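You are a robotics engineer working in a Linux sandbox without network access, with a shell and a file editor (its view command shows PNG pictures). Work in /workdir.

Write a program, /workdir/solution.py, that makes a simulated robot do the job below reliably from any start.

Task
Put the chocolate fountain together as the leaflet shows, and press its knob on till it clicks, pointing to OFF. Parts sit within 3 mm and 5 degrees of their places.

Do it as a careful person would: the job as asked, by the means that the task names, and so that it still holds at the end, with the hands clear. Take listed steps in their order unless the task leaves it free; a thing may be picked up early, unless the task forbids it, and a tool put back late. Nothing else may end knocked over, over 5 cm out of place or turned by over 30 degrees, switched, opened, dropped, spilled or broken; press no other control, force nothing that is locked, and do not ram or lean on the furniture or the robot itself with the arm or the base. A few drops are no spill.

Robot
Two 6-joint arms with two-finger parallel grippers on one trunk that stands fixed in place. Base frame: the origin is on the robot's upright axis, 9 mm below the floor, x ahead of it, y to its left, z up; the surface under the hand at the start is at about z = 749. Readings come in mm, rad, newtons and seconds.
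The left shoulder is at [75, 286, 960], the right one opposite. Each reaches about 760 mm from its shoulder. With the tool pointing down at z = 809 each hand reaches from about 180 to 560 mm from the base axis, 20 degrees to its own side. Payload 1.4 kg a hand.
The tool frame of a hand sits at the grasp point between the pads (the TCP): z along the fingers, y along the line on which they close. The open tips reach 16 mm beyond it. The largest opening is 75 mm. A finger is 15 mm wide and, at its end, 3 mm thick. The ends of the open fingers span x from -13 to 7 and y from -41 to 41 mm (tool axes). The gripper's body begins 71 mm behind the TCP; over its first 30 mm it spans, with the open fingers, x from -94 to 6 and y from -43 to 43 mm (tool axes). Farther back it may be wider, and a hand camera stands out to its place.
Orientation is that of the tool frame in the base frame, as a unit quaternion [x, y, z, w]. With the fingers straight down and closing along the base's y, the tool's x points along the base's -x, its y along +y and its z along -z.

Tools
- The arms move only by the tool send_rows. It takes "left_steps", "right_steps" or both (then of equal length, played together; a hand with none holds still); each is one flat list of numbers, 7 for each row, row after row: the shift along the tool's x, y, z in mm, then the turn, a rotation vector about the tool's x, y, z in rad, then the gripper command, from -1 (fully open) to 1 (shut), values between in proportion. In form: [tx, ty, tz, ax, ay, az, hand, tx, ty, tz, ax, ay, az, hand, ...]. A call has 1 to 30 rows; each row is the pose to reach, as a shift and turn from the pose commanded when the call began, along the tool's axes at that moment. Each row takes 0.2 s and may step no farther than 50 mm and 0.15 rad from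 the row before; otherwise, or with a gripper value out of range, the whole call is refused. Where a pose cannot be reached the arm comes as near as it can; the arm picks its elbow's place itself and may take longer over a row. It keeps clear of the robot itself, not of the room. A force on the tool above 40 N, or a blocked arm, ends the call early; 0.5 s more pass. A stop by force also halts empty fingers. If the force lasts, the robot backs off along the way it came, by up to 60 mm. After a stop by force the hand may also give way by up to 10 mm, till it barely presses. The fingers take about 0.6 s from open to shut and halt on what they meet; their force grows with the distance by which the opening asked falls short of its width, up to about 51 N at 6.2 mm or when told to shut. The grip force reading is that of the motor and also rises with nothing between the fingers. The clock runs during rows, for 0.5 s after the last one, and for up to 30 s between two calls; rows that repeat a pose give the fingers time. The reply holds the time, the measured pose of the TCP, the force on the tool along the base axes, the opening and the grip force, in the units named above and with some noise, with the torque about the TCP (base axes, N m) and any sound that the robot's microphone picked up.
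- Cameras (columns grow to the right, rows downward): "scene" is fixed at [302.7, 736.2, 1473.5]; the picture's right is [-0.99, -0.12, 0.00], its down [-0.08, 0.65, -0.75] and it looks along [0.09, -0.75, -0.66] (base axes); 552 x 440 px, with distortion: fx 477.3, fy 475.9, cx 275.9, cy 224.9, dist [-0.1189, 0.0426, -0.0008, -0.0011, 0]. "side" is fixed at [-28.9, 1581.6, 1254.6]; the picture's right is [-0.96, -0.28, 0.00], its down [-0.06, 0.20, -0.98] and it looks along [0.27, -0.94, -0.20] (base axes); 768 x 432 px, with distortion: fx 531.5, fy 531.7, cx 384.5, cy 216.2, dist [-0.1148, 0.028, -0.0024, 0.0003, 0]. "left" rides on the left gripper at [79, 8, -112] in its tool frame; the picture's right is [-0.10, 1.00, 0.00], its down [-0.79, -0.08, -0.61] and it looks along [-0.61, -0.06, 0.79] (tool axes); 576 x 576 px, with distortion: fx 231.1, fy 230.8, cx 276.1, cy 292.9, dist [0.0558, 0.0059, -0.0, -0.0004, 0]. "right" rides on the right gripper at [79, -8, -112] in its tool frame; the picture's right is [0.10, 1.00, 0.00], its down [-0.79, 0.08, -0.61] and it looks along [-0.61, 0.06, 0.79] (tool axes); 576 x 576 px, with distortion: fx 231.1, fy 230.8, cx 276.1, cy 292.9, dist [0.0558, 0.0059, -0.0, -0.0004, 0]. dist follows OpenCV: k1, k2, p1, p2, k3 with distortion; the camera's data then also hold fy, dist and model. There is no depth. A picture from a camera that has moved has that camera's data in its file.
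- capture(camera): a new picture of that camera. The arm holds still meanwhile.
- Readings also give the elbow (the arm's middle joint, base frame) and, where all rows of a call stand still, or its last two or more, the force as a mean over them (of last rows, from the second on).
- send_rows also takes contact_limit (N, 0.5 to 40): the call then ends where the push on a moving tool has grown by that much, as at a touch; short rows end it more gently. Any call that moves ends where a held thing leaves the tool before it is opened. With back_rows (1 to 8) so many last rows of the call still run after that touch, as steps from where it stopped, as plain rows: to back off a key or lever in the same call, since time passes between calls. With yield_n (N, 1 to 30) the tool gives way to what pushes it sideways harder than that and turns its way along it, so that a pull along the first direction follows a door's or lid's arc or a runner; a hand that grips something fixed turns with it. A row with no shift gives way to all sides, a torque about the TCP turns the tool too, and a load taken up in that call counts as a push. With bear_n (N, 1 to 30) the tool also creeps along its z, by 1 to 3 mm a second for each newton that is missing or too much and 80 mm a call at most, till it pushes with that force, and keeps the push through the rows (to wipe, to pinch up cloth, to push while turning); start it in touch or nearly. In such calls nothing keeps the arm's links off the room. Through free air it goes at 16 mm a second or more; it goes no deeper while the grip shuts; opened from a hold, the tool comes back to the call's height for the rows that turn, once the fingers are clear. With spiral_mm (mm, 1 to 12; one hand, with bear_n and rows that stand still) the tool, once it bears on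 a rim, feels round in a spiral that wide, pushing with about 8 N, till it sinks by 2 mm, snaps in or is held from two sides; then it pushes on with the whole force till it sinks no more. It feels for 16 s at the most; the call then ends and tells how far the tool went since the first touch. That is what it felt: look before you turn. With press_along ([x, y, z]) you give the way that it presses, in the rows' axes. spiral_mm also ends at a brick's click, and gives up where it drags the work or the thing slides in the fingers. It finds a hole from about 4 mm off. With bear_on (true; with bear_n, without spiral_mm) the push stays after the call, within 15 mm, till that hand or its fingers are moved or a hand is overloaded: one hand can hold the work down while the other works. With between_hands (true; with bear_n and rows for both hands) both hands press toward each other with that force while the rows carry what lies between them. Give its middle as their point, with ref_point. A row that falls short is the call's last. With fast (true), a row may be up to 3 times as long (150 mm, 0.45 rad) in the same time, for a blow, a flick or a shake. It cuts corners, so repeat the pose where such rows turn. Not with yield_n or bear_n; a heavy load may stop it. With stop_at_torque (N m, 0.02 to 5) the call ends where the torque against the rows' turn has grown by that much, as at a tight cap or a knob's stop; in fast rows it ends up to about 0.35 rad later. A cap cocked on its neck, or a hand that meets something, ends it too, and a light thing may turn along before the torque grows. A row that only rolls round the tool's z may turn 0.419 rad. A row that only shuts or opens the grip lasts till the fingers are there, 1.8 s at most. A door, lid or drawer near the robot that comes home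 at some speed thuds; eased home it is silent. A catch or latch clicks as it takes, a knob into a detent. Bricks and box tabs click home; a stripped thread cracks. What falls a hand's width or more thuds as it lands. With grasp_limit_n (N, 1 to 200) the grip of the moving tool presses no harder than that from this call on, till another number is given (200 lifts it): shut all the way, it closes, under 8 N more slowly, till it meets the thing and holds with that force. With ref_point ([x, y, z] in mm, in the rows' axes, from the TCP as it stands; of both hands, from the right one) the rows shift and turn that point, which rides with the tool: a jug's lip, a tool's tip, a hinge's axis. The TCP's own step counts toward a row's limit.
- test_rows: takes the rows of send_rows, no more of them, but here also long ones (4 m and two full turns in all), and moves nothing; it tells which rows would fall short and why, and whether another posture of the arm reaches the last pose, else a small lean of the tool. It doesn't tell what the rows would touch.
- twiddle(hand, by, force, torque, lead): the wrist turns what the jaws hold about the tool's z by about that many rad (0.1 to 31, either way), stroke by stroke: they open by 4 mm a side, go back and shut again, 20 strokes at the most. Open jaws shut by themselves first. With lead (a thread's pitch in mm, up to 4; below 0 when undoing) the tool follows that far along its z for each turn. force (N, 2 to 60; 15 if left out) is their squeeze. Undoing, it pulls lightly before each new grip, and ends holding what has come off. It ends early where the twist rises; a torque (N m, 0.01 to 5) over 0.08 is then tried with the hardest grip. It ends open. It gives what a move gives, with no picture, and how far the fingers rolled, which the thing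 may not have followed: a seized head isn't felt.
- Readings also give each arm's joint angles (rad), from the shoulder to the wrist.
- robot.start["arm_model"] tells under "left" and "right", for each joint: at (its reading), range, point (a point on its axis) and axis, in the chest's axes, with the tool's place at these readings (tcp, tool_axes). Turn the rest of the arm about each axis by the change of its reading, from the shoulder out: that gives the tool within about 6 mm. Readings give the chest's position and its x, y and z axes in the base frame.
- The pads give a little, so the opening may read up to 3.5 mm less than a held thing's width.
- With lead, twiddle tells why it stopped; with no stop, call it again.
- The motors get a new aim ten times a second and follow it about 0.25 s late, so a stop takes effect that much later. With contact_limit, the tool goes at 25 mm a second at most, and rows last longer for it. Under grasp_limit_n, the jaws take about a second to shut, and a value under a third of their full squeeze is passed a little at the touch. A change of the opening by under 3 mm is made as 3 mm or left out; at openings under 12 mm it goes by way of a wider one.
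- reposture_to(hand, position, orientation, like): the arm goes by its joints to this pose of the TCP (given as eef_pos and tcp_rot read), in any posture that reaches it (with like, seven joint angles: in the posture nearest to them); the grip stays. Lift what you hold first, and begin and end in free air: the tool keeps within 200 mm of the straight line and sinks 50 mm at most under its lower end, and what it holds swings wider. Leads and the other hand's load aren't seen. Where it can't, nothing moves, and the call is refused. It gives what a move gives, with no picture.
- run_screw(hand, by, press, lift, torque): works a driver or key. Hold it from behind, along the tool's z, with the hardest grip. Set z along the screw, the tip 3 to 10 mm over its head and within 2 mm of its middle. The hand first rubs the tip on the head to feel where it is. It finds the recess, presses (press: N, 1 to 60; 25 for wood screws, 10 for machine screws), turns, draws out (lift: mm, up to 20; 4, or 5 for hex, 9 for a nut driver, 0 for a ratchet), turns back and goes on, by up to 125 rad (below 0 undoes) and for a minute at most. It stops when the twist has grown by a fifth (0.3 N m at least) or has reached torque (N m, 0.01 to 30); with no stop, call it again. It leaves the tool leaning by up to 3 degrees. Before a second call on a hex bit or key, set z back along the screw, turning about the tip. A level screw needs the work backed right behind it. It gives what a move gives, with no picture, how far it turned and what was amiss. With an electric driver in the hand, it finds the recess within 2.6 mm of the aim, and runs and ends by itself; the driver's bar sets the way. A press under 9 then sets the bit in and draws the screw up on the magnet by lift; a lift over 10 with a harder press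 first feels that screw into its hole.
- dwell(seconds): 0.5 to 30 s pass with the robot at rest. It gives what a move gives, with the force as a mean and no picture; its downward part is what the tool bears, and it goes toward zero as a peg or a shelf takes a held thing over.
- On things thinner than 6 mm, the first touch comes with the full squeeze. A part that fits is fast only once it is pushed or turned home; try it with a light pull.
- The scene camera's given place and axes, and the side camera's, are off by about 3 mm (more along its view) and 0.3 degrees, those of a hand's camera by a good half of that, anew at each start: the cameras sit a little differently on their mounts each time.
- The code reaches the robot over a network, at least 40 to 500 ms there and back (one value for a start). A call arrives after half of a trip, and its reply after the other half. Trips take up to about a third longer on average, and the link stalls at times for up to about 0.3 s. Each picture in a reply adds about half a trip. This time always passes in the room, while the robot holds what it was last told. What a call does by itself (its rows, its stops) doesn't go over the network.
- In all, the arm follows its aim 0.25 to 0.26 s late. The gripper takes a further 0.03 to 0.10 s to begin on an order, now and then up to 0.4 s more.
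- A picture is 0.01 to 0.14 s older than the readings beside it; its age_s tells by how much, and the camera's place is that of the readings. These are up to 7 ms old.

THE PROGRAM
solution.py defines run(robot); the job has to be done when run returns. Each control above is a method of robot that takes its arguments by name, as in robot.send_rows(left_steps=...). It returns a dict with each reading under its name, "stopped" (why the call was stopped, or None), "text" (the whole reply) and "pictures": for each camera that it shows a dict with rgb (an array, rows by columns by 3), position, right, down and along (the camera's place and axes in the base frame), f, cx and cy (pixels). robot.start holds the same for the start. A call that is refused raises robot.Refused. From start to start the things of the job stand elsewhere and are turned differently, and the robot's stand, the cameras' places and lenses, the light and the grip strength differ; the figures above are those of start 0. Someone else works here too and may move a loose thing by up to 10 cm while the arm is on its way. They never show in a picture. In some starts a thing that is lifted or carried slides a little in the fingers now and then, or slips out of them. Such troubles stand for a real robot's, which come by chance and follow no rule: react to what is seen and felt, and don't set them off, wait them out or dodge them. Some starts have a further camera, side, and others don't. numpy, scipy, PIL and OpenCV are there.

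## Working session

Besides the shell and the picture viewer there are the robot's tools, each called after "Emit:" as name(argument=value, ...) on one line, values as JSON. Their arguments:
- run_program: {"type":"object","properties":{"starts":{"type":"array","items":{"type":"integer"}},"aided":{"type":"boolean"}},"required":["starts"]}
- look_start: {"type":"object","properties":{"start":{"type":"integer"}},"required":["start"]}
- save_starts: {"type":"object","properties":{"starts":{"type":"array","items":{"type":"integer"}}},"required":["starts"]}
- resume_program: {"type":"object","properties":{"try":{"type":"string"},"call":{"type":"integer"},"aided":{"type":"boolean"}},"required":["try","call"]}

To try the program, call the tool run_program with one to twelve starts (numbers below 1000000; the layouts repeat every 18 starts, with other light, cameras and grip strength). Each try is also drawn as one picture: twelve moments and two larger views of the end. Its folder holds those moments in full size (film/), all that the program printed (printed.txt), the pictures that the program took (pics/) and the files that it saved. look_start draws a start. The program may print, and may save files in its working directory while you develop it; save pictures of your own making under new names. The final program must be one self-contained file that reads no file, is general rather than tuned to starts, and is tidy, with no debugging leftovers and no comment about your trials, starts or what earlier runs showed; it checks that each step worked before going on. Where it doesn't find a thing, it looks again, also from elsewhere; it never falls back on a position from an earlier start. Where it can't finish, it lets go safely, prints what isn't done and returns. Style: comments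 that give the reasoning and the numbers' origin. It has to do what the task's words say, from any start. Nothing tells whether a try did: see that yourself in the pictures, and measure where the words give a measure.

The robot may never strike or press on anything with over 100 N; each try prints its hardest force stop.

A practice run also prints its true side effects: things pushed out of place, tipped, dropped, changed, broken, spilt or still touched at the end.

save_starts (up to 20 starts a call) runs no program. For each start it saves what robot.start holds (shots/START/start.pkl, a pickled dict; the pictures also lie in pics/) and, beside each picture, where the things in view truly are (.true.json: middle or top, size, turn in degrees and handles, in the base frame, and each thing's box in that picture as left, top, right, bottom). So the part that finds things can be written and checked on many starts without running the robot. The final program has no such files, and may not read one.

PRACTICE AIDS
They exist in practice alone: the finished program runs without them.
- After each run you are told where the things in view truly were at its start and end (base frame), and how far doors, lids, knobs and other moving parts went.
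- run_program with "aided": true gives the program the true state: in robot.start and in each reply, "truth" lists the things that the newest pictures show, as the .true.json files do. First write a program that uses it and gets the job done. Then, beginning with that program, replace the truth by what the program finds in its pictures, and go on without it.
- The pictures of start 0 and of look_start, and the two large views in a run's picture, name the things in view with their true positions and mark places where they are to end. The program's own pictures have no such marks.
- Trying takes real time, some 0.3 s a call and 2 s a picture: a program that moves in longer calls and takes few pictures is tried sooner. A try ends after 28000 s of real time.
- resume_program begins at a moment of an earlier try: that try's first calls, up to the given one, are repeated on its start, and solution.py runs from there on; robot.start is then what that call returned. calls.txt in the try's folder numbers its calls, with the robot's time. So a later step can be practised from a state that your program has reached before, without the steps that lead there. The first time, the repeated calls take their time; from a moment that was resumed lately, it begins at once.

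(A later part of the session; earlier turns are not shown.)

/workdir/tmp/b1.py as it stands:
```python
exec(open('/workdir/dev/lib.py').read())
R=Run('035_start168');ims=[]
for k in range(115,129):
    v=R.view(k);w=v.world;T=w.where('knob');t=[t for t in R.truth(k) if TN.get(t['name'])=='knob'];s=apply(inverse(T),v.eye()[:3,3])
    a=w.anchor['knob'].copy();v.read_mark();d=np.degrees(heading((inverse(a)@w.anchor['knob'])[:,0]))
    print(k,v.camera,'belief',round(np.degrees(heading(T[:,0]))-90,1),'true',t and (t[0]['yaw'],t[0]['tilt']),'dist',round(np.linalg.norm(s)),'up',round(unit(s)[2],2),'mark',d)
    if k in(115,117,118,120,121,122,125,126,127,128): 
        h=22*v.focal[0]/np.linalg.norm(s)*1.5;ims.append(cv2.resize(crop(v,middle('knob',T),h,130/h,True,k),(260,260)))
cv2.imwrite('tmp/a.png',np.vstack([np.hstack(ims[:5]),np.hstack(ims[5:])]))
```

```bash
cd /workdir && python3 dev/kyaw.py '035_*'; python3 tmp/b1.py; cat src/a_geometry.py src/b_parts.py
```

```text
035_start164 base err 0.7 371:0/0 374:0/0 392:-1/-0* 400:-1/-1* 404:-1/-1*
035_start167 base err -0.5 370:-1/-0 374:-1/0 389:-1/-1* 395:-1/-1* 398:-1/-1*
035_start168 base err 0.1 391:-4/-0 398:-2/2 415:-4/0* 420:-4/0* 423:-4/0*
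035_start29 base err 0.2 371:0/0 375:0/-0 391:-1/-1* 398:-1/-1* 401:-1/-1*
035_start36 base err -0.3 347:0/0 350:-1/-0 366:-1/-1* 372:-1/-1* 375:-1/-1*
035_start50 base err -0.4 376:1/1 380:1/1 395:1/1* 401:1/1* 404:1/1*
035_start56 base err 0.4 373:0/-0 377:0/-0 389:-2/-2* 396:-2/-2* 400:-2/-2*
035_start65 base err 0.2 416:1/0 421:1/0 440:-2/-0* 445:-2/-0* 451:-2/-0* 451:-2/-0*
035_start79 base err 0.3 432:1/1 437:1/1 457:0/-1* 464:0/-1* 467:0/-1*
035_start82 base err -0.4 371:0/-0 375:-1/-1 390:-1/-2* 397:-1/-2* 400:-1/-2*
115 right belief -159.2 true (-159.0, 0) dist 192 up 0.89 mark 0.020494186535663532
116 right belief -155.6 true (-159.0, 0) dist 198 up 0.34 mark -7.5102604057805e-15
117 right belief -155.2 true (-159.0, 0) dist 163 up 0.22 mark -7.5102604057805e-15
118 right belief -155.6 true (-159.0, 0) dist 147 up 0.18 mark -2.6349801724348886e-16
119 right belief -56.8 true (-60.0, 1) dist 147 up 0.17 mark -2.6349801724348886e-16
120 left belief -56.9 true (-60.0, 1) dist 306 up 0.55 mark -2.6349801724348886e-16
121 right belief -56.0 true (-60.0, 3) dist 146 up 0.17 mark -2.6349801724348886e-16
122 left belief -56.1 true (-60.0, 3) dist 285 up 0.62 mark -2.6349801724348886e-16
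123 right belief -54.3 true (-58.0, 2) dist 146 up 0.17 mark -2.6349801724348886e-16
124 left belief -54.4 true (-58.0, 2) dist 286 up 0.63 mark -2.6349801724348886e-16
125 right belief -55.4 true (-60.0, 0) dist 196 up 0.3 mark 0.0
126 left belief -55.4 true (-60.0, 0) dist 295 up 0.66 mark 0.0
127 left belief -55.4 true (-60.0, 0) dist 382 up 0.84 mark 0.0
128 right belief -55.4 true (-60.0, 0) dist 350 up 0.8 mark 0.0
import contextlib
import copy
import itertools

import cv2
import numpy as np
from scipy.spatial import ConvexHull
from scipy.spatial.transform import Rotation

UP = np.array([0.0, 0.0, 1.0])
SIDES = ("left", "right")
OTHER = {"left": "right", "right": "left"}


class Trouble(Exception):
    """A step did not work out; the caller looks again and decides what to do."""


# ---------------------------------------------------------------- poses (4 x 4, mm and rad)

def turn(axis, angle):
    """Rotation about x, y or z (axis 0, 1, 2); angle may be an array."""
    angle = np.asarray(angle, float)
    R = np.zeros(angle.shape + (3, 3))
    i, j = (axis + 1) % 3, (axis + 2) % 3
    R[..., axis, axis] = 1
    R[..., i, i] = R[..., j, j] = np.cos(angle)
    R[..., j, i] = np.sin(angle)
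    R[..., i, j] = -R[..., j, i]
    return R


def rotation(vector):
    return Rotation.from_rotvec(vector).as_matrix()


def rotvec(R):
    return Rotation.from_matrix(R).as_rotvec()


def pose(p=(0, 0, 0), R=np.eye(3)):
    p = np.asarray(p, float)
    T = np.zeros(np.broadcast_shapes(p.shape[:-1], R.shape[:-2]) + (4, 4))
    T[..., :3, :3], T[..., :3, 3], T[..., 3, 3] = R, p, 1
    return T


def inverse(T):
    R = np.swapaxes(T[..., :3, :3], -1, -2)
    return pose(-(R @ T[..., :3, 3:])[..., 0], R)


def apply(T, points):
    """Points (n, 3) or (3,) through one pose, or (n, 3) through k poses to (k, n, 3)."""
    points = np.asarray(points, float)
    if T.ndim == 2:
        return points @ T[:3, :3].T + T[:3, 3]
    return points @ np.swapaxes(T[:, :3, :3], 1, 2) + T[:, None, :3, 3]


def shifted(T, by):
    return pose(by) @ T


def spun(T, point, angle):
    """A pose turned about the vertical through a point."""
    return pose(point, turn(2, angle)) @ shifted(T, -point)


def unit(v):
    return v / (np.linalg.norm(v, axis=-1, keepdims=True) + 1e-12)


def wrap(angle):
    return (angle + np.pi) % (2 * np.pi) - np.pi


def heading(v):
    return np.arctan2(v[1], v[0])


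def level(angle):
    return np.array([np.cos(angle), np.sin(angle), 0.0])


def swing(a, b):
    """The least rotation that takes direction a to direction b."""
    axis = np.cross(a, b)
    return rotation(unit(axis) * np.arctan2(np.linalg.norm(axis), a @ b))


def lean(T):
    """Degrees between a pose's z axis and the vertical."""
    return np.degrees(np.arccos(np.clip(T[2, 2], -1, 1)))


def pointing(yaw, pitch):
    """Tool axes with the fingers raised by pitch degrees from straight down, toward heading yaw."""
    return turn(2, yaw) @ turn(1, np.pi - np.radians(pitch))


def first(row):
    return row[0]


HEADINGS = pose(R=turn(2, np.radians(np.arange(0, 360, 7.5))))


# ---------------------------------------------------------------- the arm
# Lengths and ranges are those of robot.start["arm_model"]. Joints are taken as (yaw, shoulder,
# elbow, wrist pitch, wrist yaw, roll) in the right arm's sense; the left arm reads mirrored.

ROOT = {"left": np.array([60.0, 300.0, 960.0]), "right": np.array([60.0, -300.0, 960.0])}
SHOULDER, UPPER_ARM, FOREARM, WRIST = 20.0, 264.0, 252.24, 74.0
FOREARM_BEND = 0.2402
WRIST_TO_TCP = np.array([44.0, 0.0, 166.3])
Q_LOW = np.array([-2.5, -1.536, 0.42, -1.536, -1.536, -2.059])  # the elbow stays short of straight
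Q_HIGH = np.array([2.5, 2.059, 3.054, 1.536, 1.536, 2.059])


def joints_from_reading(side, angles):
    s = -1 if side == "left" else 1
    return np.array([s * angles[0], angles[1], angles[3], angles[4],
                     s * (angles[5] - np.pi / 2), s * angles[6]])


def chain(side, q):
    """A point on each joint's axis, the axes and the tool's pose, for joints q (..., 6)."""
    Z = turn(2, q[..., 0])
    out, across = Z[..., 0], Z[..., 1]
    upper = q[..., 1:2]
    fore = upper + q[..., 2:3] - FOREARM_BEND
    hand = upper + q[..., 2:3] + q[..., 3:4]
    points = [ROOT[side] + 0 * out, ROOT[side] + SHOULDER * out]
    for length, angle in ((UPPER_ARM, upper), (FOREARM, fore), (WRIST, hand)):
        points.append(points[-1] + length * (np.sin(angle) * out + np.cos(angle) * UP))
    W = Z @ turn(1, hand[..., 0])
    R = W @ turn(0, q[..., 4]) @ turn(2, q[..., 5])
    axes = [Z[..., 2], across, across, across, W[..., 0], R[..., 2]]
    return np.stack(points + points[-1:], -2), np.stack(axes, -2), pose(points[-1] + R @ WRIST_TO_TCP, R)


def forward(side, q):
    return chain(side, q)[2]


def backward(side, T):
    """Joints for tool poses (..., 4, 4), elbow up. Beyond reach the elbow comes out just under its limit."""
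    w = T[..., :3, 3] - T[..., :3, :3] @ WRIST_TO_TCP - ROOT[side]
    yaw = np.arctan2(w[..., 1], w[..., 0])
    M = turn(2, -yaw) @ T[..., :3, :3]
    hand = (np.arctan2(M[..., 0, 2], M[..., 2, 2]) + 1) % (2 * np.pi) - 1
    r = np.hypot(w[..., 0], w[..., 1]) - SHOULDER - WRIST * np.sin(hand)
    z = w[..., 2] - WRIST * np.cos(hand)
    bend = np.arccos(np.clip((r * r + z * z - UPPER_ARM ** 2 - FOREARM ** 2) / (2 * UPPER_ARM * FOREARM), -1, 0.984))
    upper = np.arctan2(r, z) - np.arctan2(FOREARM * np.sin(bend), UPPER_ARM + FOREARM * np.cos(bend))
    elbow = bend + FOREARM_BEND
    return np.stack([yaw, upper, elbow, hand - upper - elbow, -np.arcsin(np.clip(M[..., 1, 2], -1, 1)),
                     np.arctan2(M[..., 1, 0], M[..., 1, 1])], -1)


def joint_room(q):
    """How far (rad) the joint nearest to its limit is from it; below zero is out of reach."""
    return np.minimum(q - Q_LOW, Q_HIGH - q).min(-1)


def jacobian(side, q, point):
    """6 x 6: shift (mm) of a point that rides with the tool, and the tool's turn, for each rad."""
    points, axes, _ = chain(side, q)
    return np.vstack([np.cross(axes, point - points).T, axes.T])


def joint_loads(side, q, load):
    """N m that the arm's own weight and a load (kg, place in the tool frame) put on each joint."""
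    points, axes, T = chain(side, q)
    hand, along = points[..., 4, :], T[..., :3, 2]
    masses = [(1, 1.47, points[..., 1:3, :].mean(-2)), (2, 0.98, points[..., 2:4, :].mean(-2)),  # usual for such arms
              (3, 0.47, hand - 55 * axes[..., 4, :]), (4, 0.4, hand + 5 * along), (5, 0.7, hand + 75 * along),
              (5, load[0], T[..., :3, :3] @ load[1] + T[..., :3, 3])]
    lever = sum((np.arange(6) <= last)[:, None] * kg * (at[..., None, :] - points) for last, kg, at in masses)
    return 9.81e-3 * (axes[..., 1] * lever[..., 0] - axes[..., 0] * lever[..., 1])
# ---------------------------------------------------------------- the parts and the hand

class Shape:
    """A part in its own frame: origin in the middle of its foot, z up its axis.

    outline: (radius, height, how sharp a ring it shows there) along its section; blocks: (low, high) corners of
    what is not round; bulk: the section to keep clear of, where that is not the outline.
    """

    CELL, BORDER = 0.5, 64.0

    def __init__(self, outline, kg=0.0, blocks=(), bulk=None):
        self.outline = np.array(outline, float)
        self.blocks = [np.array(b, float) for b in blocks]
        self.bulk = np.array(bulk or outline, float)[:, :2]
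        self.kg = kg
        self.radius = self.bulk[:, 0].max()
        self.height = max([self.bulk[:, 1].max()] + [b[1, 2] for b in self.blocks])
        self.span = max([self.radius] + [np.hypot(*np.abs(b[:, :2]).max(0)) for b in self.blocks])
        free = np.ones((int((self.height + 2 * self.BORDER) / self.CELL),
                        int((self.radius + self.BORDER) / self.CELL)), np.uint8)
        cv2.fillPoly(free, [np.round((self.bulk + [0, self.BORDER]) / self.CELL).astype(np.int32)], 0)
        self.field = self.CELL * (cv2.distanceTransform(free, cv2.DIST_L2, 5)
                                  - cv2.distanceTransform(1 - free, cv2.DIST_L2, 5))
        skin = []
        for a, b in zip(self.bulk, np.roll(self.bulk, -1, 0)):
            for r, z in np.linspace(a, b, int(np.linalg.norm(b - a) / 22) + 1, endpoint=False):
                around = np.linspace(0, 2 * np.pi, int(r / 3) + 4, endpoint=False)
                skin += [(r * np.cos(t), r * np.sin(t), z) for t in around]
        self.skin = np.array(skin + [corner for b in self.blocks for corner in itertools.product(*b.T)])
        self.lines = [np.array(pair) for b in self.blocks for pair in itertools.combinations(itertools.product(*b.T), 2)
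                      if np.count_nonzero(np.subtract(*pair)) == 1]

    def distance(self, X):
        """From points in the part's frame to its surface; it tops out at BORDER."""
        rows = np.clip((X[:, 2] + self.BORDER) / self.CELL + 0.5, 0, self.field.shape[0] - 1).astype(int)
        cols = np.clip(np.hypot(X[:, 0], X[:, 1]) / self.CELL + 0.5, 0, self.field.shape[1] - 1).astype(int)
        return np.min([self.field[rows, cols]] + [box_distance(X, *b) for b in self.blocks], 0)

    def hides(self, X, eye):
        """Which points lie behind the part for an eye (all in the part's frame)."""
        d = unit(eye - X)[:, None] + 1e-9
        x, y, z = (X[:, None, i] for i in range(3))
        (r0, z0), (r1, z1) = self.outline[:-1, :2].T, self.outline[1:, :2].T
        flat = z0 == z1
        t = (z0 - z) / d[..., 2]
        r = np.hypot(x + t * d[..., 0], y + t * d[..., 1])
        hit = flat & (t > 0.3) & ((r - r0) * (r - r1) < 0)
        # Every other stretch of the outline is a cone; the ray meets it where a t^2 + 2 b t + c = 0.
        taper = (r1 - r0) / (z1 - z0 + flat)
        radius, growth = r0 + taper * (z - z0), taper * d[..., 2]
        a = d[..., 0] ** 2 + d[..., 1] ** 2 - growth ** 2
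        b = x * d[..., 0] + y * d[..., 1] - radius * growth
        square = b * b - a * (x * x + y * y - radius ** 2)
        for sign in (-1, 1):
            t = (sign * np.sqrt(np.maximum(square, 0)) - b) / a
            hit |= ~flat & (square > 1e-3) & (t > 0.3) & ((z + t * d[..., 2] - z0) * (z + t * d[..., 2] - z1) <= 0)
        return np.any([hit.any(1)] + [behind_planes(X, eye, box_planes(*b)) for b in self.blocks], 0)

    def edges(self, eye, focal):
        """Points some 4 pixels apart on the edges that an eye sees, their directions, and their sharpness."""
        pitch = 4 * np.linalg.norm(eye) / focal
        off_axis, X, along, trust = np.hypot(*eye[:2]), [], [], []
        lines = [(a, b, 1.0) for a, b in self.lines]
        for (r, z, sharp), (r1, z1, _) in zip(self.outline, np.roll(self.outline, -1, 0)):
            if sharp:
                ring = turn(2, np.linspace(0, 2 * np.pi, int(np.clip(2 * np.pi * r / pitch, 10, 70)), endpoint=False))
                X += [r * ring[..., 0] + z * UP]
                along += [ring[..., 1]]
                trust += [sharp] * len(ring)
            graze = (r + (r1 - r) / max(z1 - z, 1e-9) * (eye[2] - z)) / off_axis
            if z1 > z + 5 and abs(graze) < 1:  # a wall, seen edge-on at two places
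                for out in (level(heading(eye) + sign * np.arccos(graze)) for sign in (-1, 1)):
                    lines.append((r * out + z * UP, r1 * out + z1 * UP, 1.0))
        for a, b, sharp in lines:
            n = int(np.clip(np.linalg.norm(np.cross(b - a, unit(eye - a))) / pitch, 1, 14))
            X += [a + (np.arange(n)[:, None] + 0.5) / n * (b - a)]
            along += [np.tile(unit(b - a), (n, 1))]
            trust += [sharp] * n
        shown = ~self.hides(np.vstack(X), eye)
        return np.vstack(X)[shown], np.vstack(along)[shown], np.array(trust)[shown]


def box_planes(low, high):
    return np.block([[np.eye(3), -high[:, None]], [-np.eye(3), low[:, None]]])


def behind_planes(X, eye, planes):
    """Which points a convex solid hides from an eye."""
    outside = X @ planes[:, :3].T + planes[:, 3]
    rate = (eye - X) @ planes[:, :3].T + 1e-9
    enters = np.where(rate < 0, -outside / rate, 0.003).max(1)
    return np.maximum(enters, 0.003) < np.where(rate > 0, -outside / rate, 1).min(1)


def ray_distance(X, eye, centres):
    """How near the line from each point to the eye comes to each centre: (points, centres)."""
    rays, to = X - eye, centres - eye
    length = (rays * rays).sum(1)[:, None]
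    t = np.clip(rays @ to.T / length, 0, 1)
    return np.sqrt(np.maximum((to * to).sum(1) - 2 * t * (rays @ to.T) + t * t * length, 0))


def box_distance(X, low, high):
    d = np.maximum(low - X, X - high)
    return np.linalg.norm(np.maximum(d, 0), axis=-1) + np.minimum(d.max(-1), 0)


def tube(h, kg):
    return Shape([(17.5, 0, 1), (21, 0, 1), (21, h - 30, 1), (17, h - 30, 1), (17, h - 1.5, 1), (15.5, h, 0),
                  (13.4, h, 1), (13.4, 14, 0), (17.5, 14, 0)], kg)


def tier(r, h, kg):
    return Shape([(r, 0, 1), (23, h - 13, 1), (23, h, 1), (17.4, h, 1), (17.4, h - 16, 0), (r - 4, 0, 0)], kg)


# Sizes in mm, from fitting these outlines to close pictures taken from many sides.
SHAPES = {
    "base": Shape([(0, 0, 0), (80, 0, 0.3), (73, 68, 0.4), (50, 73, 0), (17, 75, 1), (17, 95.5, 1), (15.5, 97, 0),
                   (4, 97, 0), (4, 128.2, 1), (0, 129, 0)], blocks=[((70, -36, 0), (160, 36, 30))]),
    "shaft": Shape([(0, 0, 0), (8, 0, 0), (8, 2, 1), (3, 2, 0), (3, 10, 0), (0, 10, 0)]),
    "peg": Shape([(0, 0, 0), (30, 0, 0), (30, 9, 1), (4, 10, 0), (4, 36, 0), (0, 36, 0)]),
    "basin": Shape([(17.5, 0, 1), (75, 0, 0), (93, 21, 0.6), (93, 40, 1), (89.5, 40, 1), (89.5, 21, 0), (74, 4, 0),
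                    (17.5, 4, 1)], 0.25),
    "auger": Shape([(0, 0, 0), (11, 0, 1), (11, 34, 1), (5, 34, 0), (5, 192, 0), (0, 192, 0)], 0.03,
                   bulk=[(0, 0), (11, 0), (12, 34), (12, 188), (5, 192), (0, 192)]),
    "long tube": tube(100, 0.1),
    "large tier": tier(66, 36, 0.1),
    "medium tube": tube(76, 0.07),
    "medium tier": tier(53, 32, 0.07),
    "short tube": tube(60, 0.05),
    "small tier": tier(40, 28, 0.04),
    "crown": Shape([(17.5, 0, 1), (21, 0, 1), (21, 18, 0), (28, 24, 1), (28, 36, 1), (24.8, 36, 1), (24.8, 25, 0),
                    (13.4, 20, 0), (13.4, 14, 0), (17.5, 14, 0)], 0.04),
    "knob": Shape([(0, 0, 0), (16, 0, 1), (15.5, 6.5, 0.7), (0, 8, 0)], 0.01,
                  blocks=[((-14.3, -5.4, 7), (14.3, 5.4, 23.7)), ((3, -1.5, 23), (12.5, 1.5, 24))]),  # its fin, its white mark
}
SHAFT_ON_BASE = pose((124, 0, 30))  # the base's x axis points along its panel
AUGER_ON_PEG = pose((0, 0, 10))

# Degrees by which a part can rest tipped over: on each side of its section's hull that bears it.
TIPPED = {"auger": [90], "long tube": [90, 180], "medium tube": [90, 180], "short tube": [90, 98, 180],
          "crown": [74, 180], "knob": [120, 180], "large tier": [180], "medium tier": [180], "small tier": [180]}


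def tipped(name, degrees):
    """A part tipped that far, on a level top with its middle over the origin."""
    T = pose(R=turn(0, np.radians(degrees))) @ pose(-UP * SHAPES[name].height / 2)
    rings = (HEADINGS[:, None, :3, ::2] @ SHAPES[name].bulk[..., None]).reshape(-1, 3)
    return shifted(T, -UP * apply(T, np.vstack([rings, SHAPES[name].skin]))[:, 2].min())


def middle(name, T):
    return apply(T, UP * SHAPES[name].height / 2)


# The robot, measured in its own cameras' pictures. The trunk is a plate and a mast.
TRUNK = [((-80, -440, 790), (165, 440, 853)), ((-70, -35, 850), (0, 35, 1500))]
FINGER = np.unique(ConvexHull([(x, y, z) for z, back, thick in ((17.5, -5, 5), (-50, -94, 23), (-69, -94, 27))
                               for x in (back, 9) for y in (-1, thick)]).equations.round(5), axis=0)
WRIST_BALLS = np.array([(-44, 0, z, 30) for z in (-110, -130, -150, -175)] + [(-85, 0, -100, 16)]  # motors
                       + [(x, 0, -124, 10) for x in (0, 20, 40, 60)]  # the camera's stalk
                       + [(89.5, y, -122.5, 14.5) for y in (-12, 0, 12)])  # the camera


def hand_balls(gap):
    """The hand as balls (x, y, z, radius) in the tool frame."""
    balls = []
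    for z in (16, 11, 6, -1, -8, -15, -25, -35, -47, -60):
        back = np.interp(-z, [-16, -6, 15, 35, 50], [-3, -13, -35, -60, -92])
        rib = np.interp(-z, [-16, -6, 15, 35, 69], [3, 4, 8, 15, 25]) / 2
        edge = np.interp(-z, [-16, 25, 60], [3, 7, 16]) / 2  # a finger thins toward its slanted edge
        for x, r in np.linspace((7.5 - rib, rib), (back + edge, edge), int((7.5 - back) / 14) + 2):
            balls += [(x, s * (gap / 2 + r), min(z, 14.5), r) for s in (-1, 1)]
    balls += [(x, y, -77, 11) for x in np.linspace(-82, -4, 5) for y in np.linspace(-33, 33, 5)]  # rack plate
    return np.vstack([balls, WRIST_BALLS])


def hand_planes(gap):
    """The two fingers and the rack plate as convex solids in the tool frame."""
    finger = FINGER @ pose((0, -gap / 2, 0))
    return [finger, finger * [1, -1, 1, 1], box_planes(np.array([-94, -50, -90]), np.array([8, 50, -60]))]


def link_balls(points, axes):
    """Upper arm, forearm and wrist as balls, for k postures: centres (k, n, 3) and radii."""
    shoulder, elbow, wrist, hand = (points[:, i] for i in (1, 2, 3, 4))
    centres = [shoulder + t * (elbow - shoulder) for t in (0.4, 0.6, 0.8, 1)]
    centres += [elbow + t * (wrist - elbow) for t in (0.2, 0.4, 0.6, 0.8, 1)]
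    centres += [hand - 62 * axes[:, 4], (hand + wrist) / 2 - 40 * axes[:, 4]]
    return np.stack(centres, 1), np.array([45, 45, 45, 55, 70, 62, 52, 45, 42, 35, 35], float)
```

```bash
cd /workdir && cat src/c_arm.py src/f_plan.py
```

```text
# ---------------------------------------------------------------- driving a soft arm with friction

class Arm:
    """One arm, driven joint by joint in the frame of its own readings.

    A joint stays where it is until its aim is farther off than friction over stiffness: its lag.
    So a long move leads each aim by that lag. The last millimetres are made by shaking the aims
    to and fro by a little over the lag, less and less, which leaves each joint in the middle.
    """

    STIFFNESS = np.array([80.0, 80.0, 80.0, 10.0, 10.0, 10.0])  # N m/rad: torque read over aim error
    LAG = np.array([0.005, 0.022, 0.016, 0.019, 0.013, 0.011])  # rad: aim less reading in slow sweeps
    DROOP = np.array([0, 0.0045, 0.0013, 0.0015, 0, 0])  # rad: reading less aim after shaking ...
    RISE = np.array([0, 0.0004, 0, 0, 0, 0])  # ... and this much less for each N m of the arm's own weight
    SHAKE = LAG * [1, 1, -1, 1, -1, -1]  # with these signs the joints' swings nearly cancel at the tool
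    EMPTY = (0.0, np.zeros(3))

    def __init__(self, robot, side, arms):
        self.robot, self.side, self.arms = robot, side, arms
        self.clicks = 0
        self.note(robot.start)
        self.aim = self.q.copy()
        self.grip = -1.0
        self.load = self.EMPTY  # kg, and where in the tool frame; below zero, the hand presses down
        self.trim = np.zeros(6)  # what the joints were last seen to hang beyond that
        self.travelled = np.zeros(6)

    def note(self, reply):
        """Joint readings are rounded to 0.1 degree, the TCP's to 0.1 mm: let the TCP refine them."""
        side = self.side
        self.reply = reply
        q = joints_from_reading(side, reply[side + "_joint angles"])
        T = forward(side, q)
        R = Rotation.from_quat(reply[side + "_tcp_rot"]).as_matrix()
        miss = np.r_[reply[side + "_eef_pos"] - T[:3, 3], rotvec(R @ T[:3, :3].T)]
        scale = np.array([0.06] * 3 + [0.0006] * 3)
        J = jacobian(side, q, T[:3, 3]) / scale[:, None]
        self.q = q + np.linalg.solve(J.T @ J + np.eye(6) / 0.0006 ** 2, J.T @ (miss / scale))
        self.gap = reply[side + "_finger_gap"]
        self.clicks += any(sound in str(reply.get("heard")) for sound in ("click", "snap"))
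        self.force = np.array(reply[side + "_wrist_force"])

    def resting(self, q):
        """The aim under which joints at q feel no pull."""
        droop = self.trim + self.DROOP - self.RISE * joint_loads(self.side, q, self.EMPTY)
        return q - droop - give(self.side, q, self.load)

    def send(self, aims):
        """Plays joint aims as rows, split where a step is over a row's 50 mm or 0.15 rad."""
        rows, last = [], self.aim
        for aim in np.clip(aims, Q_LOW + 0.005 - [0, 0, 0.1, 0, 0, 0], Q_HIGH - 0.005):  # the elbow's limit is no stop
            step = inverse(forward(self.side, last)) @ forward(self.side, aim)
            n = int(max(np.linalg.norm(step[:3, 3]) / 46, np.linalg.norm(rotvec(step[:3, :3])) / 0.13)) + 1
            rows += [last + (aim - last) * (k + 1) / n for k in range(n)]
            last = aim
        while rows:
            steps = inverse(forward(self.side, self.aim)) @ forward(self.side, np.array(rows[:30]))
            turns = rotvec(steps[:, :3, :3])
            wide = np.nonzero(np.linalg.norm(turns, axis=1) > 1.5)[0]  # rotation vectors stretch beyond
            n = wide[0] if len(wide) else len(steps)
            flat = np.c_[steps[:n, :3, 3], turns[:n], np.full(n, self.grip)].ravel().tolist()
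            try:
                self.note(self.robot.send_rows(**{self.side + "_steps": flat}))
            except self.robot.Refused as refusal:
                raise Trouble(f"the {self.side} arm refused to move: {refusal}") from None
            self.aim, rows = rows[n - 1], rows[n:]
            if self.reply["stopped"] or "out of reach" in self.reply["text"]:
                why, other = self.reply["stopped"] or "out of reach", self.arms[OTHER[self.side]]
                if self.reply["stopped"]:  # that also makes the other hand aim at where it is
                    other.aim = other.q.copy()
                self.regain_aim()
                raise Trouble(f"the {self.side} arm was stopped: {why}")

    def regain_aim(self):
        """A call that ends early leaves the aim unknown; only reposture_to sets it outright."""
        for rise in (0, 8, 20, 40):
            self.aim = backward(self.side, shifted(forward(self.side, self.resting(self.q)), rise * UP))
            T = forward(self.side, self.aim)
            try:
                self.note(self.robot.reposture_to(
                    hand=self.side, position=T[:3, 3].tolist(), like=self.reply[self.side + "_joint angles"],
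                    orientation=Rotation.from_matrix(T[:3, :3]).as_quat().tolist()))
                return
            except self.robot.Refused:
                self.aim = self.resting(self.q)

    def follow(self, path):
        """Takes the joints along path (one row each) and leaves them at rest at its end."""
        steps = np.diff(np.vstack([self.q, path]), axis=0)
        travel = np.abs(steps).sum(0)
        self.travelled = self.travelled + travel
        self.trim = self.trim * np.exp(-travel.max() / 0.5)
        # A joint with next to no way to go is not led: it would only jump past its place.
        aims = self.resting(path) + 0.9 * self.LAG * np.sign(steps) * (travel > 0.003)
        self.send(np.vstack([aims, aims[-1], aims[-1], self.resting(path[-1])]))

    def shake(self, path, joints=1, swings=9, free=True):
        """Shakes the joints along path (two rows each), then lets the shaking die away at its end."""
        size = np.r_[np.full(len(path) - 1, 1.6), np.linspace(1.7, 1.0, swings)]
        path = np.vstack([path] + [path[-1]] * (swings - 1))
        rest = self.resting(path)
        swung = rest + (size * (-1) ** np.arange(len(size))[::-1])[:, None] * self.SHAKE * joints
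        self.travelled = self.travelled + np.abs(path[-1] - self.q) + 0.005 * joints
        self.send(np.stack([swung, rest], 1).reshape(-1, 6))
        if free:
            hang = (self.q - path[-1]) * joints
            self.trim = self.trim + 0.6 * hang / max(np.abs(hang).max() / 0.012, 1)

    def set_gap(self, mm):
        self.grip = float(np.clip(1 - mm / 37.5, -1, 1))
        self.send([self.aim] * 2)


def give(side, q, load):
    """How far the joints give under a load."""
    return (joint_loads(side, q, load) - joint_loads(side, q, Arm.EMPTY)) / Arm.STIFFNESS
# ---------------------------------------------------------------- keeping clear

PARK = np.array([0, -0.7, 1.4, 1.1, 0, 0])  # folded back, high over its own shoulder


class Room:
    """How near one arm, with what it holds, comes to everything else."""

    PACE = np.array([450.0, 450.0, 350.0, 220.0, 170.0, 120.0])  # about the mm that the hand goes per rad

    def __init__(self, world, side, gap=None, without=(), moved=None, other=(), floors=()):
        """moved: poses that replace the believed ones; other: postures that the other arm has yet to take;
        floors: what the fingertips are meant to come close to, so that their room there counts manyfold."""
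        self.world, self.side, self.floors = world, side, floors
        self.hand = hand_balls(world.arms[side].gap if gap is None else gap)
        self.balls = self.hand.copy()
        held = [name for name in world.held_by(side) if name not in without and name not in (moved or {})]
        for name in held:
            skin = apply(world.local(name), SHAPES[name].skin)
            self.balls = np.vstack([self.balls, np.c_[skin, np.zeros(len(skin))]])
        poses = {**world.poses(), **(moved or {})}
        self.things = {name: T for name, T in poses.items() if name not in [*without, *held]}
        points, axes, T = world.links(OTHER[side], np.array([world.arms[OTHER[side]].q, *other]))
        centres, radii = link_balls(points, axes)
        rough = np.array([(-10, 0, -15, 55), (-45, 0, -70, 75), (-44, 0, -150, 50), (60, 0, -122, 50)], float)
        self.other = (np.concatenate([centres, apply(T, rough[:, :3])], 1).reshape(-1, 3),
                      np.tile(np.r_[radii, rough[:, 3]], len(T)))
        self.fence, self.table = world.fence(), world.where("table")[2, 3]

    def clearance(self, q):
        """Millimetres of free room (60 at most) for each of the postures q (k, 6)."""
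        if len(q) > 400:
            return np.concatenate([self.clearance(q[i:i + 400]) for i in range(0, len(q), 400)])
        points, axes, T = self.world.links(self.side, q)
        centres, radii = link_balls(points, axes)
        X = np.concatenate([apply(T, self.balls[:, :3]), centres], 1).reshape(-1, 3)
        fold = np.tile(np.r_[np.interp(self.balls[:, 2], [-30, 0, 15], [1, 3, 10]), np.ones(len(radii))], len(q))
        radii = np.tile(np.r_[self.balls[:, 3], radii], len(q))
        above = X[:, 2] - self.table
        # The leaflet (265 mm high, leaning back) and other people's things begin 35 mm outside the parts.
        inside = -(X[:, :2] @ self.fence[:, :2].T + self.fence[:, 2]).max(1)
        centres, others = self.other
        apart = (X * X).sum(1)[:, None] - 2 * X @ centres.T + (centres * centres).sum(1)
        d = np.min([np.maximum(inside + 35 + 0.35 * above, above - 275), (np.sqrt(np.maximum(apart, 0)) - others).min(1)]
                   + [box_distance(X, *np.array(box)) for box in TRUNK], 0) - radii

        def count(name, which, distance):
            room = distance - radii[which]
            d[which] = np.minimum(d[which], (room + 2) * fold[which] - 2 if name in self.floors else room)

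        count("table", slice(None), above - self.world.unseen)
        for name, at in self.things.items():
            shape = SHAPES[name]
            near = np.nonzero(np.abs(X - middle(name, at)).max(1) < np.hypot(shape.span, shape.height / 2) + 90)[0]
            local = apply(inverse(at), X[near])
            beyond = box_distance(local, np.array([-shape.span] * 2 + [0]), np.array([shape.span] * 2 + [shape.height]))
            count(name, near, np.maximum(shape.distance(local), beyond))
        return np.minimum(d.reshape(len(q), -1).min(1), np.minimum(3 * guard(self.side, q, self.hand), 60))

    def in_sight(self, eye, point):
        """Whether nothing hides a point, but for the parts on whose axis it lies."""
        X = point + np.linspace(0.05, 1, 30)[:, None] * (eye - point)
        centres, radii = self.other
        hiding = [SHAPES[name].distance(apply(inverse(at), X)) for name, at in self.things.items()
                  if np.linalg.norm((middle(name, at) - point)[:2]) > 25]
        hiding += [box_distance(X, *np.array(box)) for box in TRUNK]
        return np.min(hiding) > 8 and (np.linalg.norm(X[10:, None] - centres, axis=2) > radii).all()

    def line(self, a, b, step):
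        n = int(np.linalg.norm((b - a) * self.PACE) / step) + 1
        return a + np.linspace(0, 1, n + 1)[1:, None] * (b - a)

    def route(self, start, goal):
        """A short way through joint space with 30 mm to spare, or less where it must.

        Trees are grown from both ends, first straight up, till they meet; then corners are cut.
        """
        ends = np.array([start, goal])
        spare, rng = self.clearance(ends), np.random.default_rng(0)

        def toward(a, b):
            """The postures on the line from a to b, as far as it is free."""
            q = self.line(a, b, 14)
            away = np.linalg.norm((q[:, None] - ends) * self.PACE, axis=2)
            needed = np.minimum(margin, (np.minimum(spare, 0.8 * spare) - 2 + margin / 300 * away).min(1))
            for i in range(0, len(q), 16):
                free = self.clearance(q[i:i + 16]) >= needed[i:i + 16]
                if not free.all():
                    return np.vstack([a, q[:i + free.argmin()]])
            return np.vstack([a, q])

        def grow(tree, target):
            branch = min(tree, key=lambda branch: np.linalg.norm((branch[-1] - target) * self.PACE))
            q = toward(branch[-1], target)
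            arrived = np.allclose(q[-1], target)
            tree.append(branch + [q[-1] if arrived else q[(len(q) - 1) * 3 // 4]])
            return arrived

        trees = [[start]], [[goal]]
        for k in range(900):
            margin, near = np.interp(k, [200, 600], [30, 12]), trees[k % 2][-1][-1]
            if k < 12:
                target = backward(self.side, shifted(forward(self.side, near), 40 * (k > 0) * UP))
            elif k % 14 < 2:
                target = PARK
            else:
                near = trees[k % 2][rng.integers(len(trees[k % 2]))][-1]
                target = near + (rng.normal(size=6) - [0, 0.6, 0.3, 0, 0, 0]) * rng.uniform(20, 160) / self.PACE
            grow(trees[k % 2], np.clip(target, Q_LOW + 0.04, Q_HIGH - 0.04))
            if grow(trees[1 - k % 2], trees[k % 2][-1][-1]):
                break
            trees[1 - k % 2].insert(0, trees[1 - k % 2].pop())
        else:
            raise Trouble(f"there is no free way for the {self.side} arm")
        way = trees[0][-1] + trees[1][-1][-2::-1]
        for k in range(4 * len(way) + 12):
            way = [way[0]] + [b for a, b in zip(way, way[1:]) if not np.allclose(a, b)]
            if len(way) < 3:
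                break
            i, j = np.sort(rng.choice(len(way) - 1, 2, replace=False))
            s, t = rng.random(2) * (k % 2)
            a, b = way[i] + s * (way[i + 1] - way[i]), way[j + 1] + t * (way[j] - way[j + 1])
            if np.allclose(toward(a, b)[-1], b):
                way[i + 1:j + 1] = a, b
        return np.array(way + [goal])


def guard(side, q, hand):
    """How far (mm) postures q stay from what the robot's own guard forbids, which goes by the readings:
    the hand near the plate, the upper arm or the pedestal, and the camera folded onto the wrist.
    The distances are those at which test_rows begins to object."""
    points, axes, T = chain(side, q)
    centres, radii = link_balls(points, axes)
    X = np.concatenate([apply(T, hand[:, :3]), centres[:, -3:]], 1)
    radii = np.r_[hand[:, 3] - 9 * (hand[:, 0] > 80), radii[-3:]]  # it takes the camera to be smaller
    shoulder, along = points[:, 1:2], unit(points[:, 2:3] - points[:, 1:2])
    off_arm = X - shoulder - along * np.clip(((X - shoulder) * along).sum(2, keepdims=True), 0, UPPER_ARM)
    off_pedestal = np.maximum(X - ROOT[side], [-np.inf, -np.inf, 0])
    room = np.min([box_distance(X, *np.array(TRUNK[0])) - 8, np.linalg.norm(off_arm, axis=2) - 58,
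                   np.linalg.norm(off_pedestal, axis=2) - 66], 0) - radii
    return np.minimum(room.min(1), 100 * np.maximum(1.0 - q[:, 4] * np.sign(q[:, 5]), 1.8 - np.abs(q[:, 5])))


# ---------------------------------------------------------------- choosing a grasp

BACK_OFF = pose((0, 0, -55))
HARDEST_PRESS = 30.0  # N; push fits take up to 25


class Grasp:
    """The tool's pose in a part's frame, with the width held and the opening to come with."""

    def __init__(self, pitch, on_part, on_pad, width, gap, cost=0.0):
        R = pointing(0.0, pitch)
        self.hold = pose(on_part - R @ on_pad, R)
        self.pitch, self.width, self.gap, self.cost = pitch, width, gap, cost


def by_the_tips(pitch, floor, *rest):
    """A grasp that keeps the fingertips, which span x from -8 to 8, above a height on the part."""
    x = 2.5 + 5 * np.clip(pitch / 40, -1, 1)
    dip = max((corner - x) * np.sin(np.radians(pitch)) for corner in (-8, 8))
    return Grasp(pitch, (floor + dip) * UP, (x, 0, 16), *rest)


def grasps(name):
    """The pitch is reckoned from the part's own axis; the steepest are for parts that lie or stand on their heads."""
    h, steep = SHAPES[name].height, np.r_[-165:-44:15, 90:181:15]
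    if name == "base":  # by the boss that carries the basin
        return [by_the_tips(p, 79, 34, 70, abs(p - 25) / 40) for p in range(0, 56, 5)]
    if name == "basin":  # by the rim, with the finger inside just short of the sloping floor
        return [Grasp(p, (0, s * 91.2, 31), (0, 0, 6), 3.5, 30, abs(p - 35) / 30) for p in range(-20, 56, 5) for s in (-1, 1)]
    if name == "auger":
        return ([Grasp(p, UP * z, (0, 0, -3), 23, 48, abs(p - 60) / 40 + abs(z - 110) / 100)
                 for p in range(30, 86, 5) for z in (110, 140, 165)]
                + [Grasp(p, UP * 110, (0, 0, 7), 23, 48, 5) for p in np.r_[-135:-44:15, 45:136:10]]
                + [Grasp(p, UP * z, (0, 0, 7), 23, 48, 6) for p in range(80, 101, 5) for z in (20, 170)])
    if name == "knob":  # best by the faces of its fin; its disc can be taken from any side
        return ([by_the_tips(p, 10, 12, 42, abs(p) / 80) for p in range(-40, 61, 5)]
                + [by_the_tips(p, 0, 32, 42, 1.5) for p in (-35, -30, -25, -15, 0, 15, 30, 40, 50)]
                + [Grasp(p, 4 * UP, (2, 0, 11), 32, 42, 3) for p in (-90, -80, -70, 80, 90, 100)])
    if "tier" in name:  # by the collar, which is only 13 mm high: the tips stay 3 mm over the cone
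        pitches = np.r_[-30:30:10, 30:65:2]
        lowest = 7.5 * np.abs(np.sin(np.radians(pitches))) + 10 * np.cos(np.radians(pitches))
        width, gap = 46, 75
        usual = [Grasp(p, UP * (h - 10 + low), (0, 0, 6), width, gap, abs(p - 50) / 40) for p, low in zip(pitches, lowest)]
    else:  # the crown by its rim, a tube by its neck
        width, gap, depth = (56, 75, 7) if name == "crown" else (34, 62, 12)
        usual = [Grasp(p, UP * (h - depth), (0, 0, 3), width, gap, abs(p - 50) / 40) for p in np.r_[-40:20:10, 20:86:5, steep]]
        usual += [Grasp(p, 9 * UP, (0, 0, 7), 42, gap, 5) for p in (-150, -135, -120, 135, 150)]  # by the foot
    # At arm's length only the fingertips get there, with the camera just clear of the table.
    return usual + [Grasp(p, UP * (h - 5), (3, 0, 11), width, gap, 5) for p in range(52, 82, 2)]


def rate(world, name, T, rise, press=False, moved=None):
    """What it costs to take a part at T, or to leave it there, with room to lift it by rise:
    for each arm, each grasp and each of the HEADINGS by which that is spun about the part's axis."""
    options = grasps(name)
    tools = (T @ HEADINGS @ np.array([grasp.hold for grasp in options])[:, None]).reshape(-1, 4, 4)
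    costs = []
    for side in SIDES:
        room = Room(world, side, options[0].gap, [name], moved, floors=["table"] + ["base", "shaft"] * press)
        postures = [world.joints(side, tools @ BACK_OFF)] + [world.joints(side, shifted(tools, h * UP)) for h in (rise, rise / 2, 0)]
        room_left = np.min([joint_room(q) for q in postures], 0)
        spare = np.where(room_left > 0.04, 60.0, -99)
        if press:
            pressed = postures[-1] + give(side, postures[-1], (HARDEST_PRESS / 9.81, 13 * UP))
            spare[(guard(side, pressed, room.hand) < 2) | (joint_room(pressed) < 0.02)] = -99
        for q in postures[::-1]:
            ok = spare > -4
            if ok.any():
                spare[ok] = np.minimum(spare[ok], room.clearance(q[ok]))
        # The hand's model is a little too fat, so it may overlap things by a hair, at a high price.
        cost = (np.interp(spare, [-4, 3, 8, 15, 25], [60, 12, 4, 1.2, 0], left=np.inf)
                + 0.25 / np.clip(room_left, 0.01, 0.35) + 0.5 * (postures[-1][:, 4:] ** 2).sum(1))
        costs.append(cost.reshape(len(options), -1) + [[grasp.cost / 2] for grasp in options])
    return np.array(costs)


class Move:
    """The cheapest way to take a part and leave it, from the rates at both ends."""

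    def __init__(self, name, source, target):
        options = grasps(name)
        if name in ("base", "knob"):  # not round, so they are left with the spin with which they were taken
            off_fin = np.outer([grasp.width == 12 for grasp in options], np.abs(HEADINGS[:, 0, 1]) > 0.01)
            source = target = (source + target) / 2 + np.where(off_fin, np.inf, 0)
        total = source.min(2) + target.min(2)
        i = np.unravel_index(total.argmin(), total.shape)
        self.cost, self.side, self.grasp = total[i], SIDES[i[0]], options[i[1]]
        self.take, self.put = HEADINGS[source[i].argmin()], HEADINGS[target[i].argmin()]


def cheapest(name, rates):
    return Move(name, rates, rates).cost / 2


def free_spots(world, name, later):
    """Places on the table with room round them for a part, the handiest first and some way apart."""
    table, patch = world.where("table")[2, 3], world.patch()
    X = np.array([(x, y, table) for x in range(240, 620, 15) for y in range(-600, 600, 15)])
    room = np.minimum(-(X[:, :2] @ patch.T[:2] + patch[:, 2]).max(1) + 25, 130)
    for other, T in [*world.poses().items(), *(later or {}).items()]:
        if other != name:
            room = np.minimum(room, np.linalg.norm(X[:, None, :2] - apply(T, SHAPES[other].skin)[:, :2], axis=2).min(1))
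    stretch = np.min([np.abs(np.linalg.norm((X - ROOT[side])[:, :2], axis=1) - 350) for side in SIDES], 0)
    merit = np.where(room > max(SHAPES[name].radius, SHAPES[name].height / 2 - 15) + 15,
                     room - 0.3 * stretch - 0.3 * np.maximum(330 - X[:, 0], 0), -np.inf)
    while np.isfinite(merit.max()):
        best = X[merit.argmax()]
        merit[np.linalg.norm(X - best, axis=1) < 80] = -np.inf
        yield pose(best)


def halts(world, name, later):
    """Poses in which a part can be left on the table, with the rates for leaving it and for taking it again."""
    for place in itertools.islice(free_spots(world, name, later), 6):
        if name != "auger":  # too slender to be stood up without its peg
            leave = rate(world, name, place, 55)
            take = rate(world, name, place, 55, moved=later) if later else leave
            for k in range(len(HEADINGS) if name == "knob" else 1):
                yield place @ HEADINGS[k], np.roll(leave, -k, 2), np.roll(take, -k, 2)
        if lean(world.where(name)) > 30:
            # The knob drops onto its disc from up to 60 degrees, the crown onto its side from up to 120.
            for T in place @ HEADINGS[::6] @ tipped(name, {"knob": 50, "crown": 102}.get(name, 90)):
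                leave = rate(world, name, T, 55)
                yield T, leave, take if name == "knob" else leave


def plan_carry(world, name, target, failed=(), later=None):
    """The next move for a part, if there is one, and the pose on the table that it ends in, or None for its seat.

    target: the rates at its seat. Where no grasp serves well at both ends, the part is first set down
    where it can be taken anew. With later (the poses of other parts by then) it has to be set down.
    Grasps like those of moves that have failed cost more.
    """
    source = rate(world, name, world.where(name), 55)
    for move in failed:
        source[SIDES.index(move.side)] += [[3.0 * (abs(grasp.pitch - move.grasp.pitch) < 8)] for grasp in grasps(name)]
    move, spot = Move(name, source, target), None
    least, enough = np.inf if later else move.cost, cheapest(name, source) + cheapest(name, target) + 12
    for T, leave, take in halts(world, name, later) if least > enough else ():
        if least <= enough and not np.allclose(middle(name, T), middle(name, spot)):
            break
        there, onward = Move(name, source, leave), Move(name, take, target)
        if there.cost + onward.cost + 5 < least:
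            least, move, spot = there.cost + onward.cost + 5, there, T
    return (move, spot) if np.isfinite(least) else (None, None)


# ---------------------------------------------------------------- choosing where to look from

def plan_view(world, side, point, distance, slope, across=None, other=()):
    """Joints from which a hand's camera sees point, as near as may be from that distance, looking
    down by slope degrees, and square to the heading across."""
    pitch, yaw, away, dip = (a.ravel() for a in np.meshgrid(
        np.radians(np.arange(-10, 91, 10)), np.radians(np.arange(-150, 151, 12.5)),
        distance * np.array([0.85, 1, 1.25, 1.6, 2]), np.radians([16, 28])))
    R = turn(2, yaw) @ turn(1, np.pi - pitch)
    mount = world.mount(side)
    # The fingers cover the picture's middle and what lies beyond it, so the point is put short of that.
    sight = (R @ mount[:3, :3] @ np.stack([0 * dip, -np.sin(dip), np.cos(dip)], 1)[..., None])[..., 0]
    eyes = point - away[:, None] * sight
    q = world.joints(side, pose(eyes - R @ mount[:3, 3], R))
    cost = (3 * np.log(away / distance) ** 2 + ((np.degrees(np.arcsin(-sight[:, 2])) - slope) / 25) ** 2
            + 0.15 * (q[:, 4:] ** 2).sum(1) + np.linalg.norm((q - world.arms[side].q) * Room.PACE, axis=1) / 1500)
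    if across is not None:
        cost += 2 * (unit(sight[:, :2]) @ level(across)[:2]) ** 2
    order = np.argsort(cost)[joint_room(q[np.argsort(cost)]) > 0.12]
    room = Room(world, side, other=other)
    hidden = []
    for batch in np.array_split(order[:1500], 25):
        for i in batch[room.clearance(q[batch]) > 30] if len(batch) else ():
            if room.in_sight(eyes[i], point):
                return q[i]
            hidden.append(q[i])
    if not hidden:
        raise Trouble(f"the {side} hand has no free view")
    return hidden[0]  # it still shows what lies round the point
```

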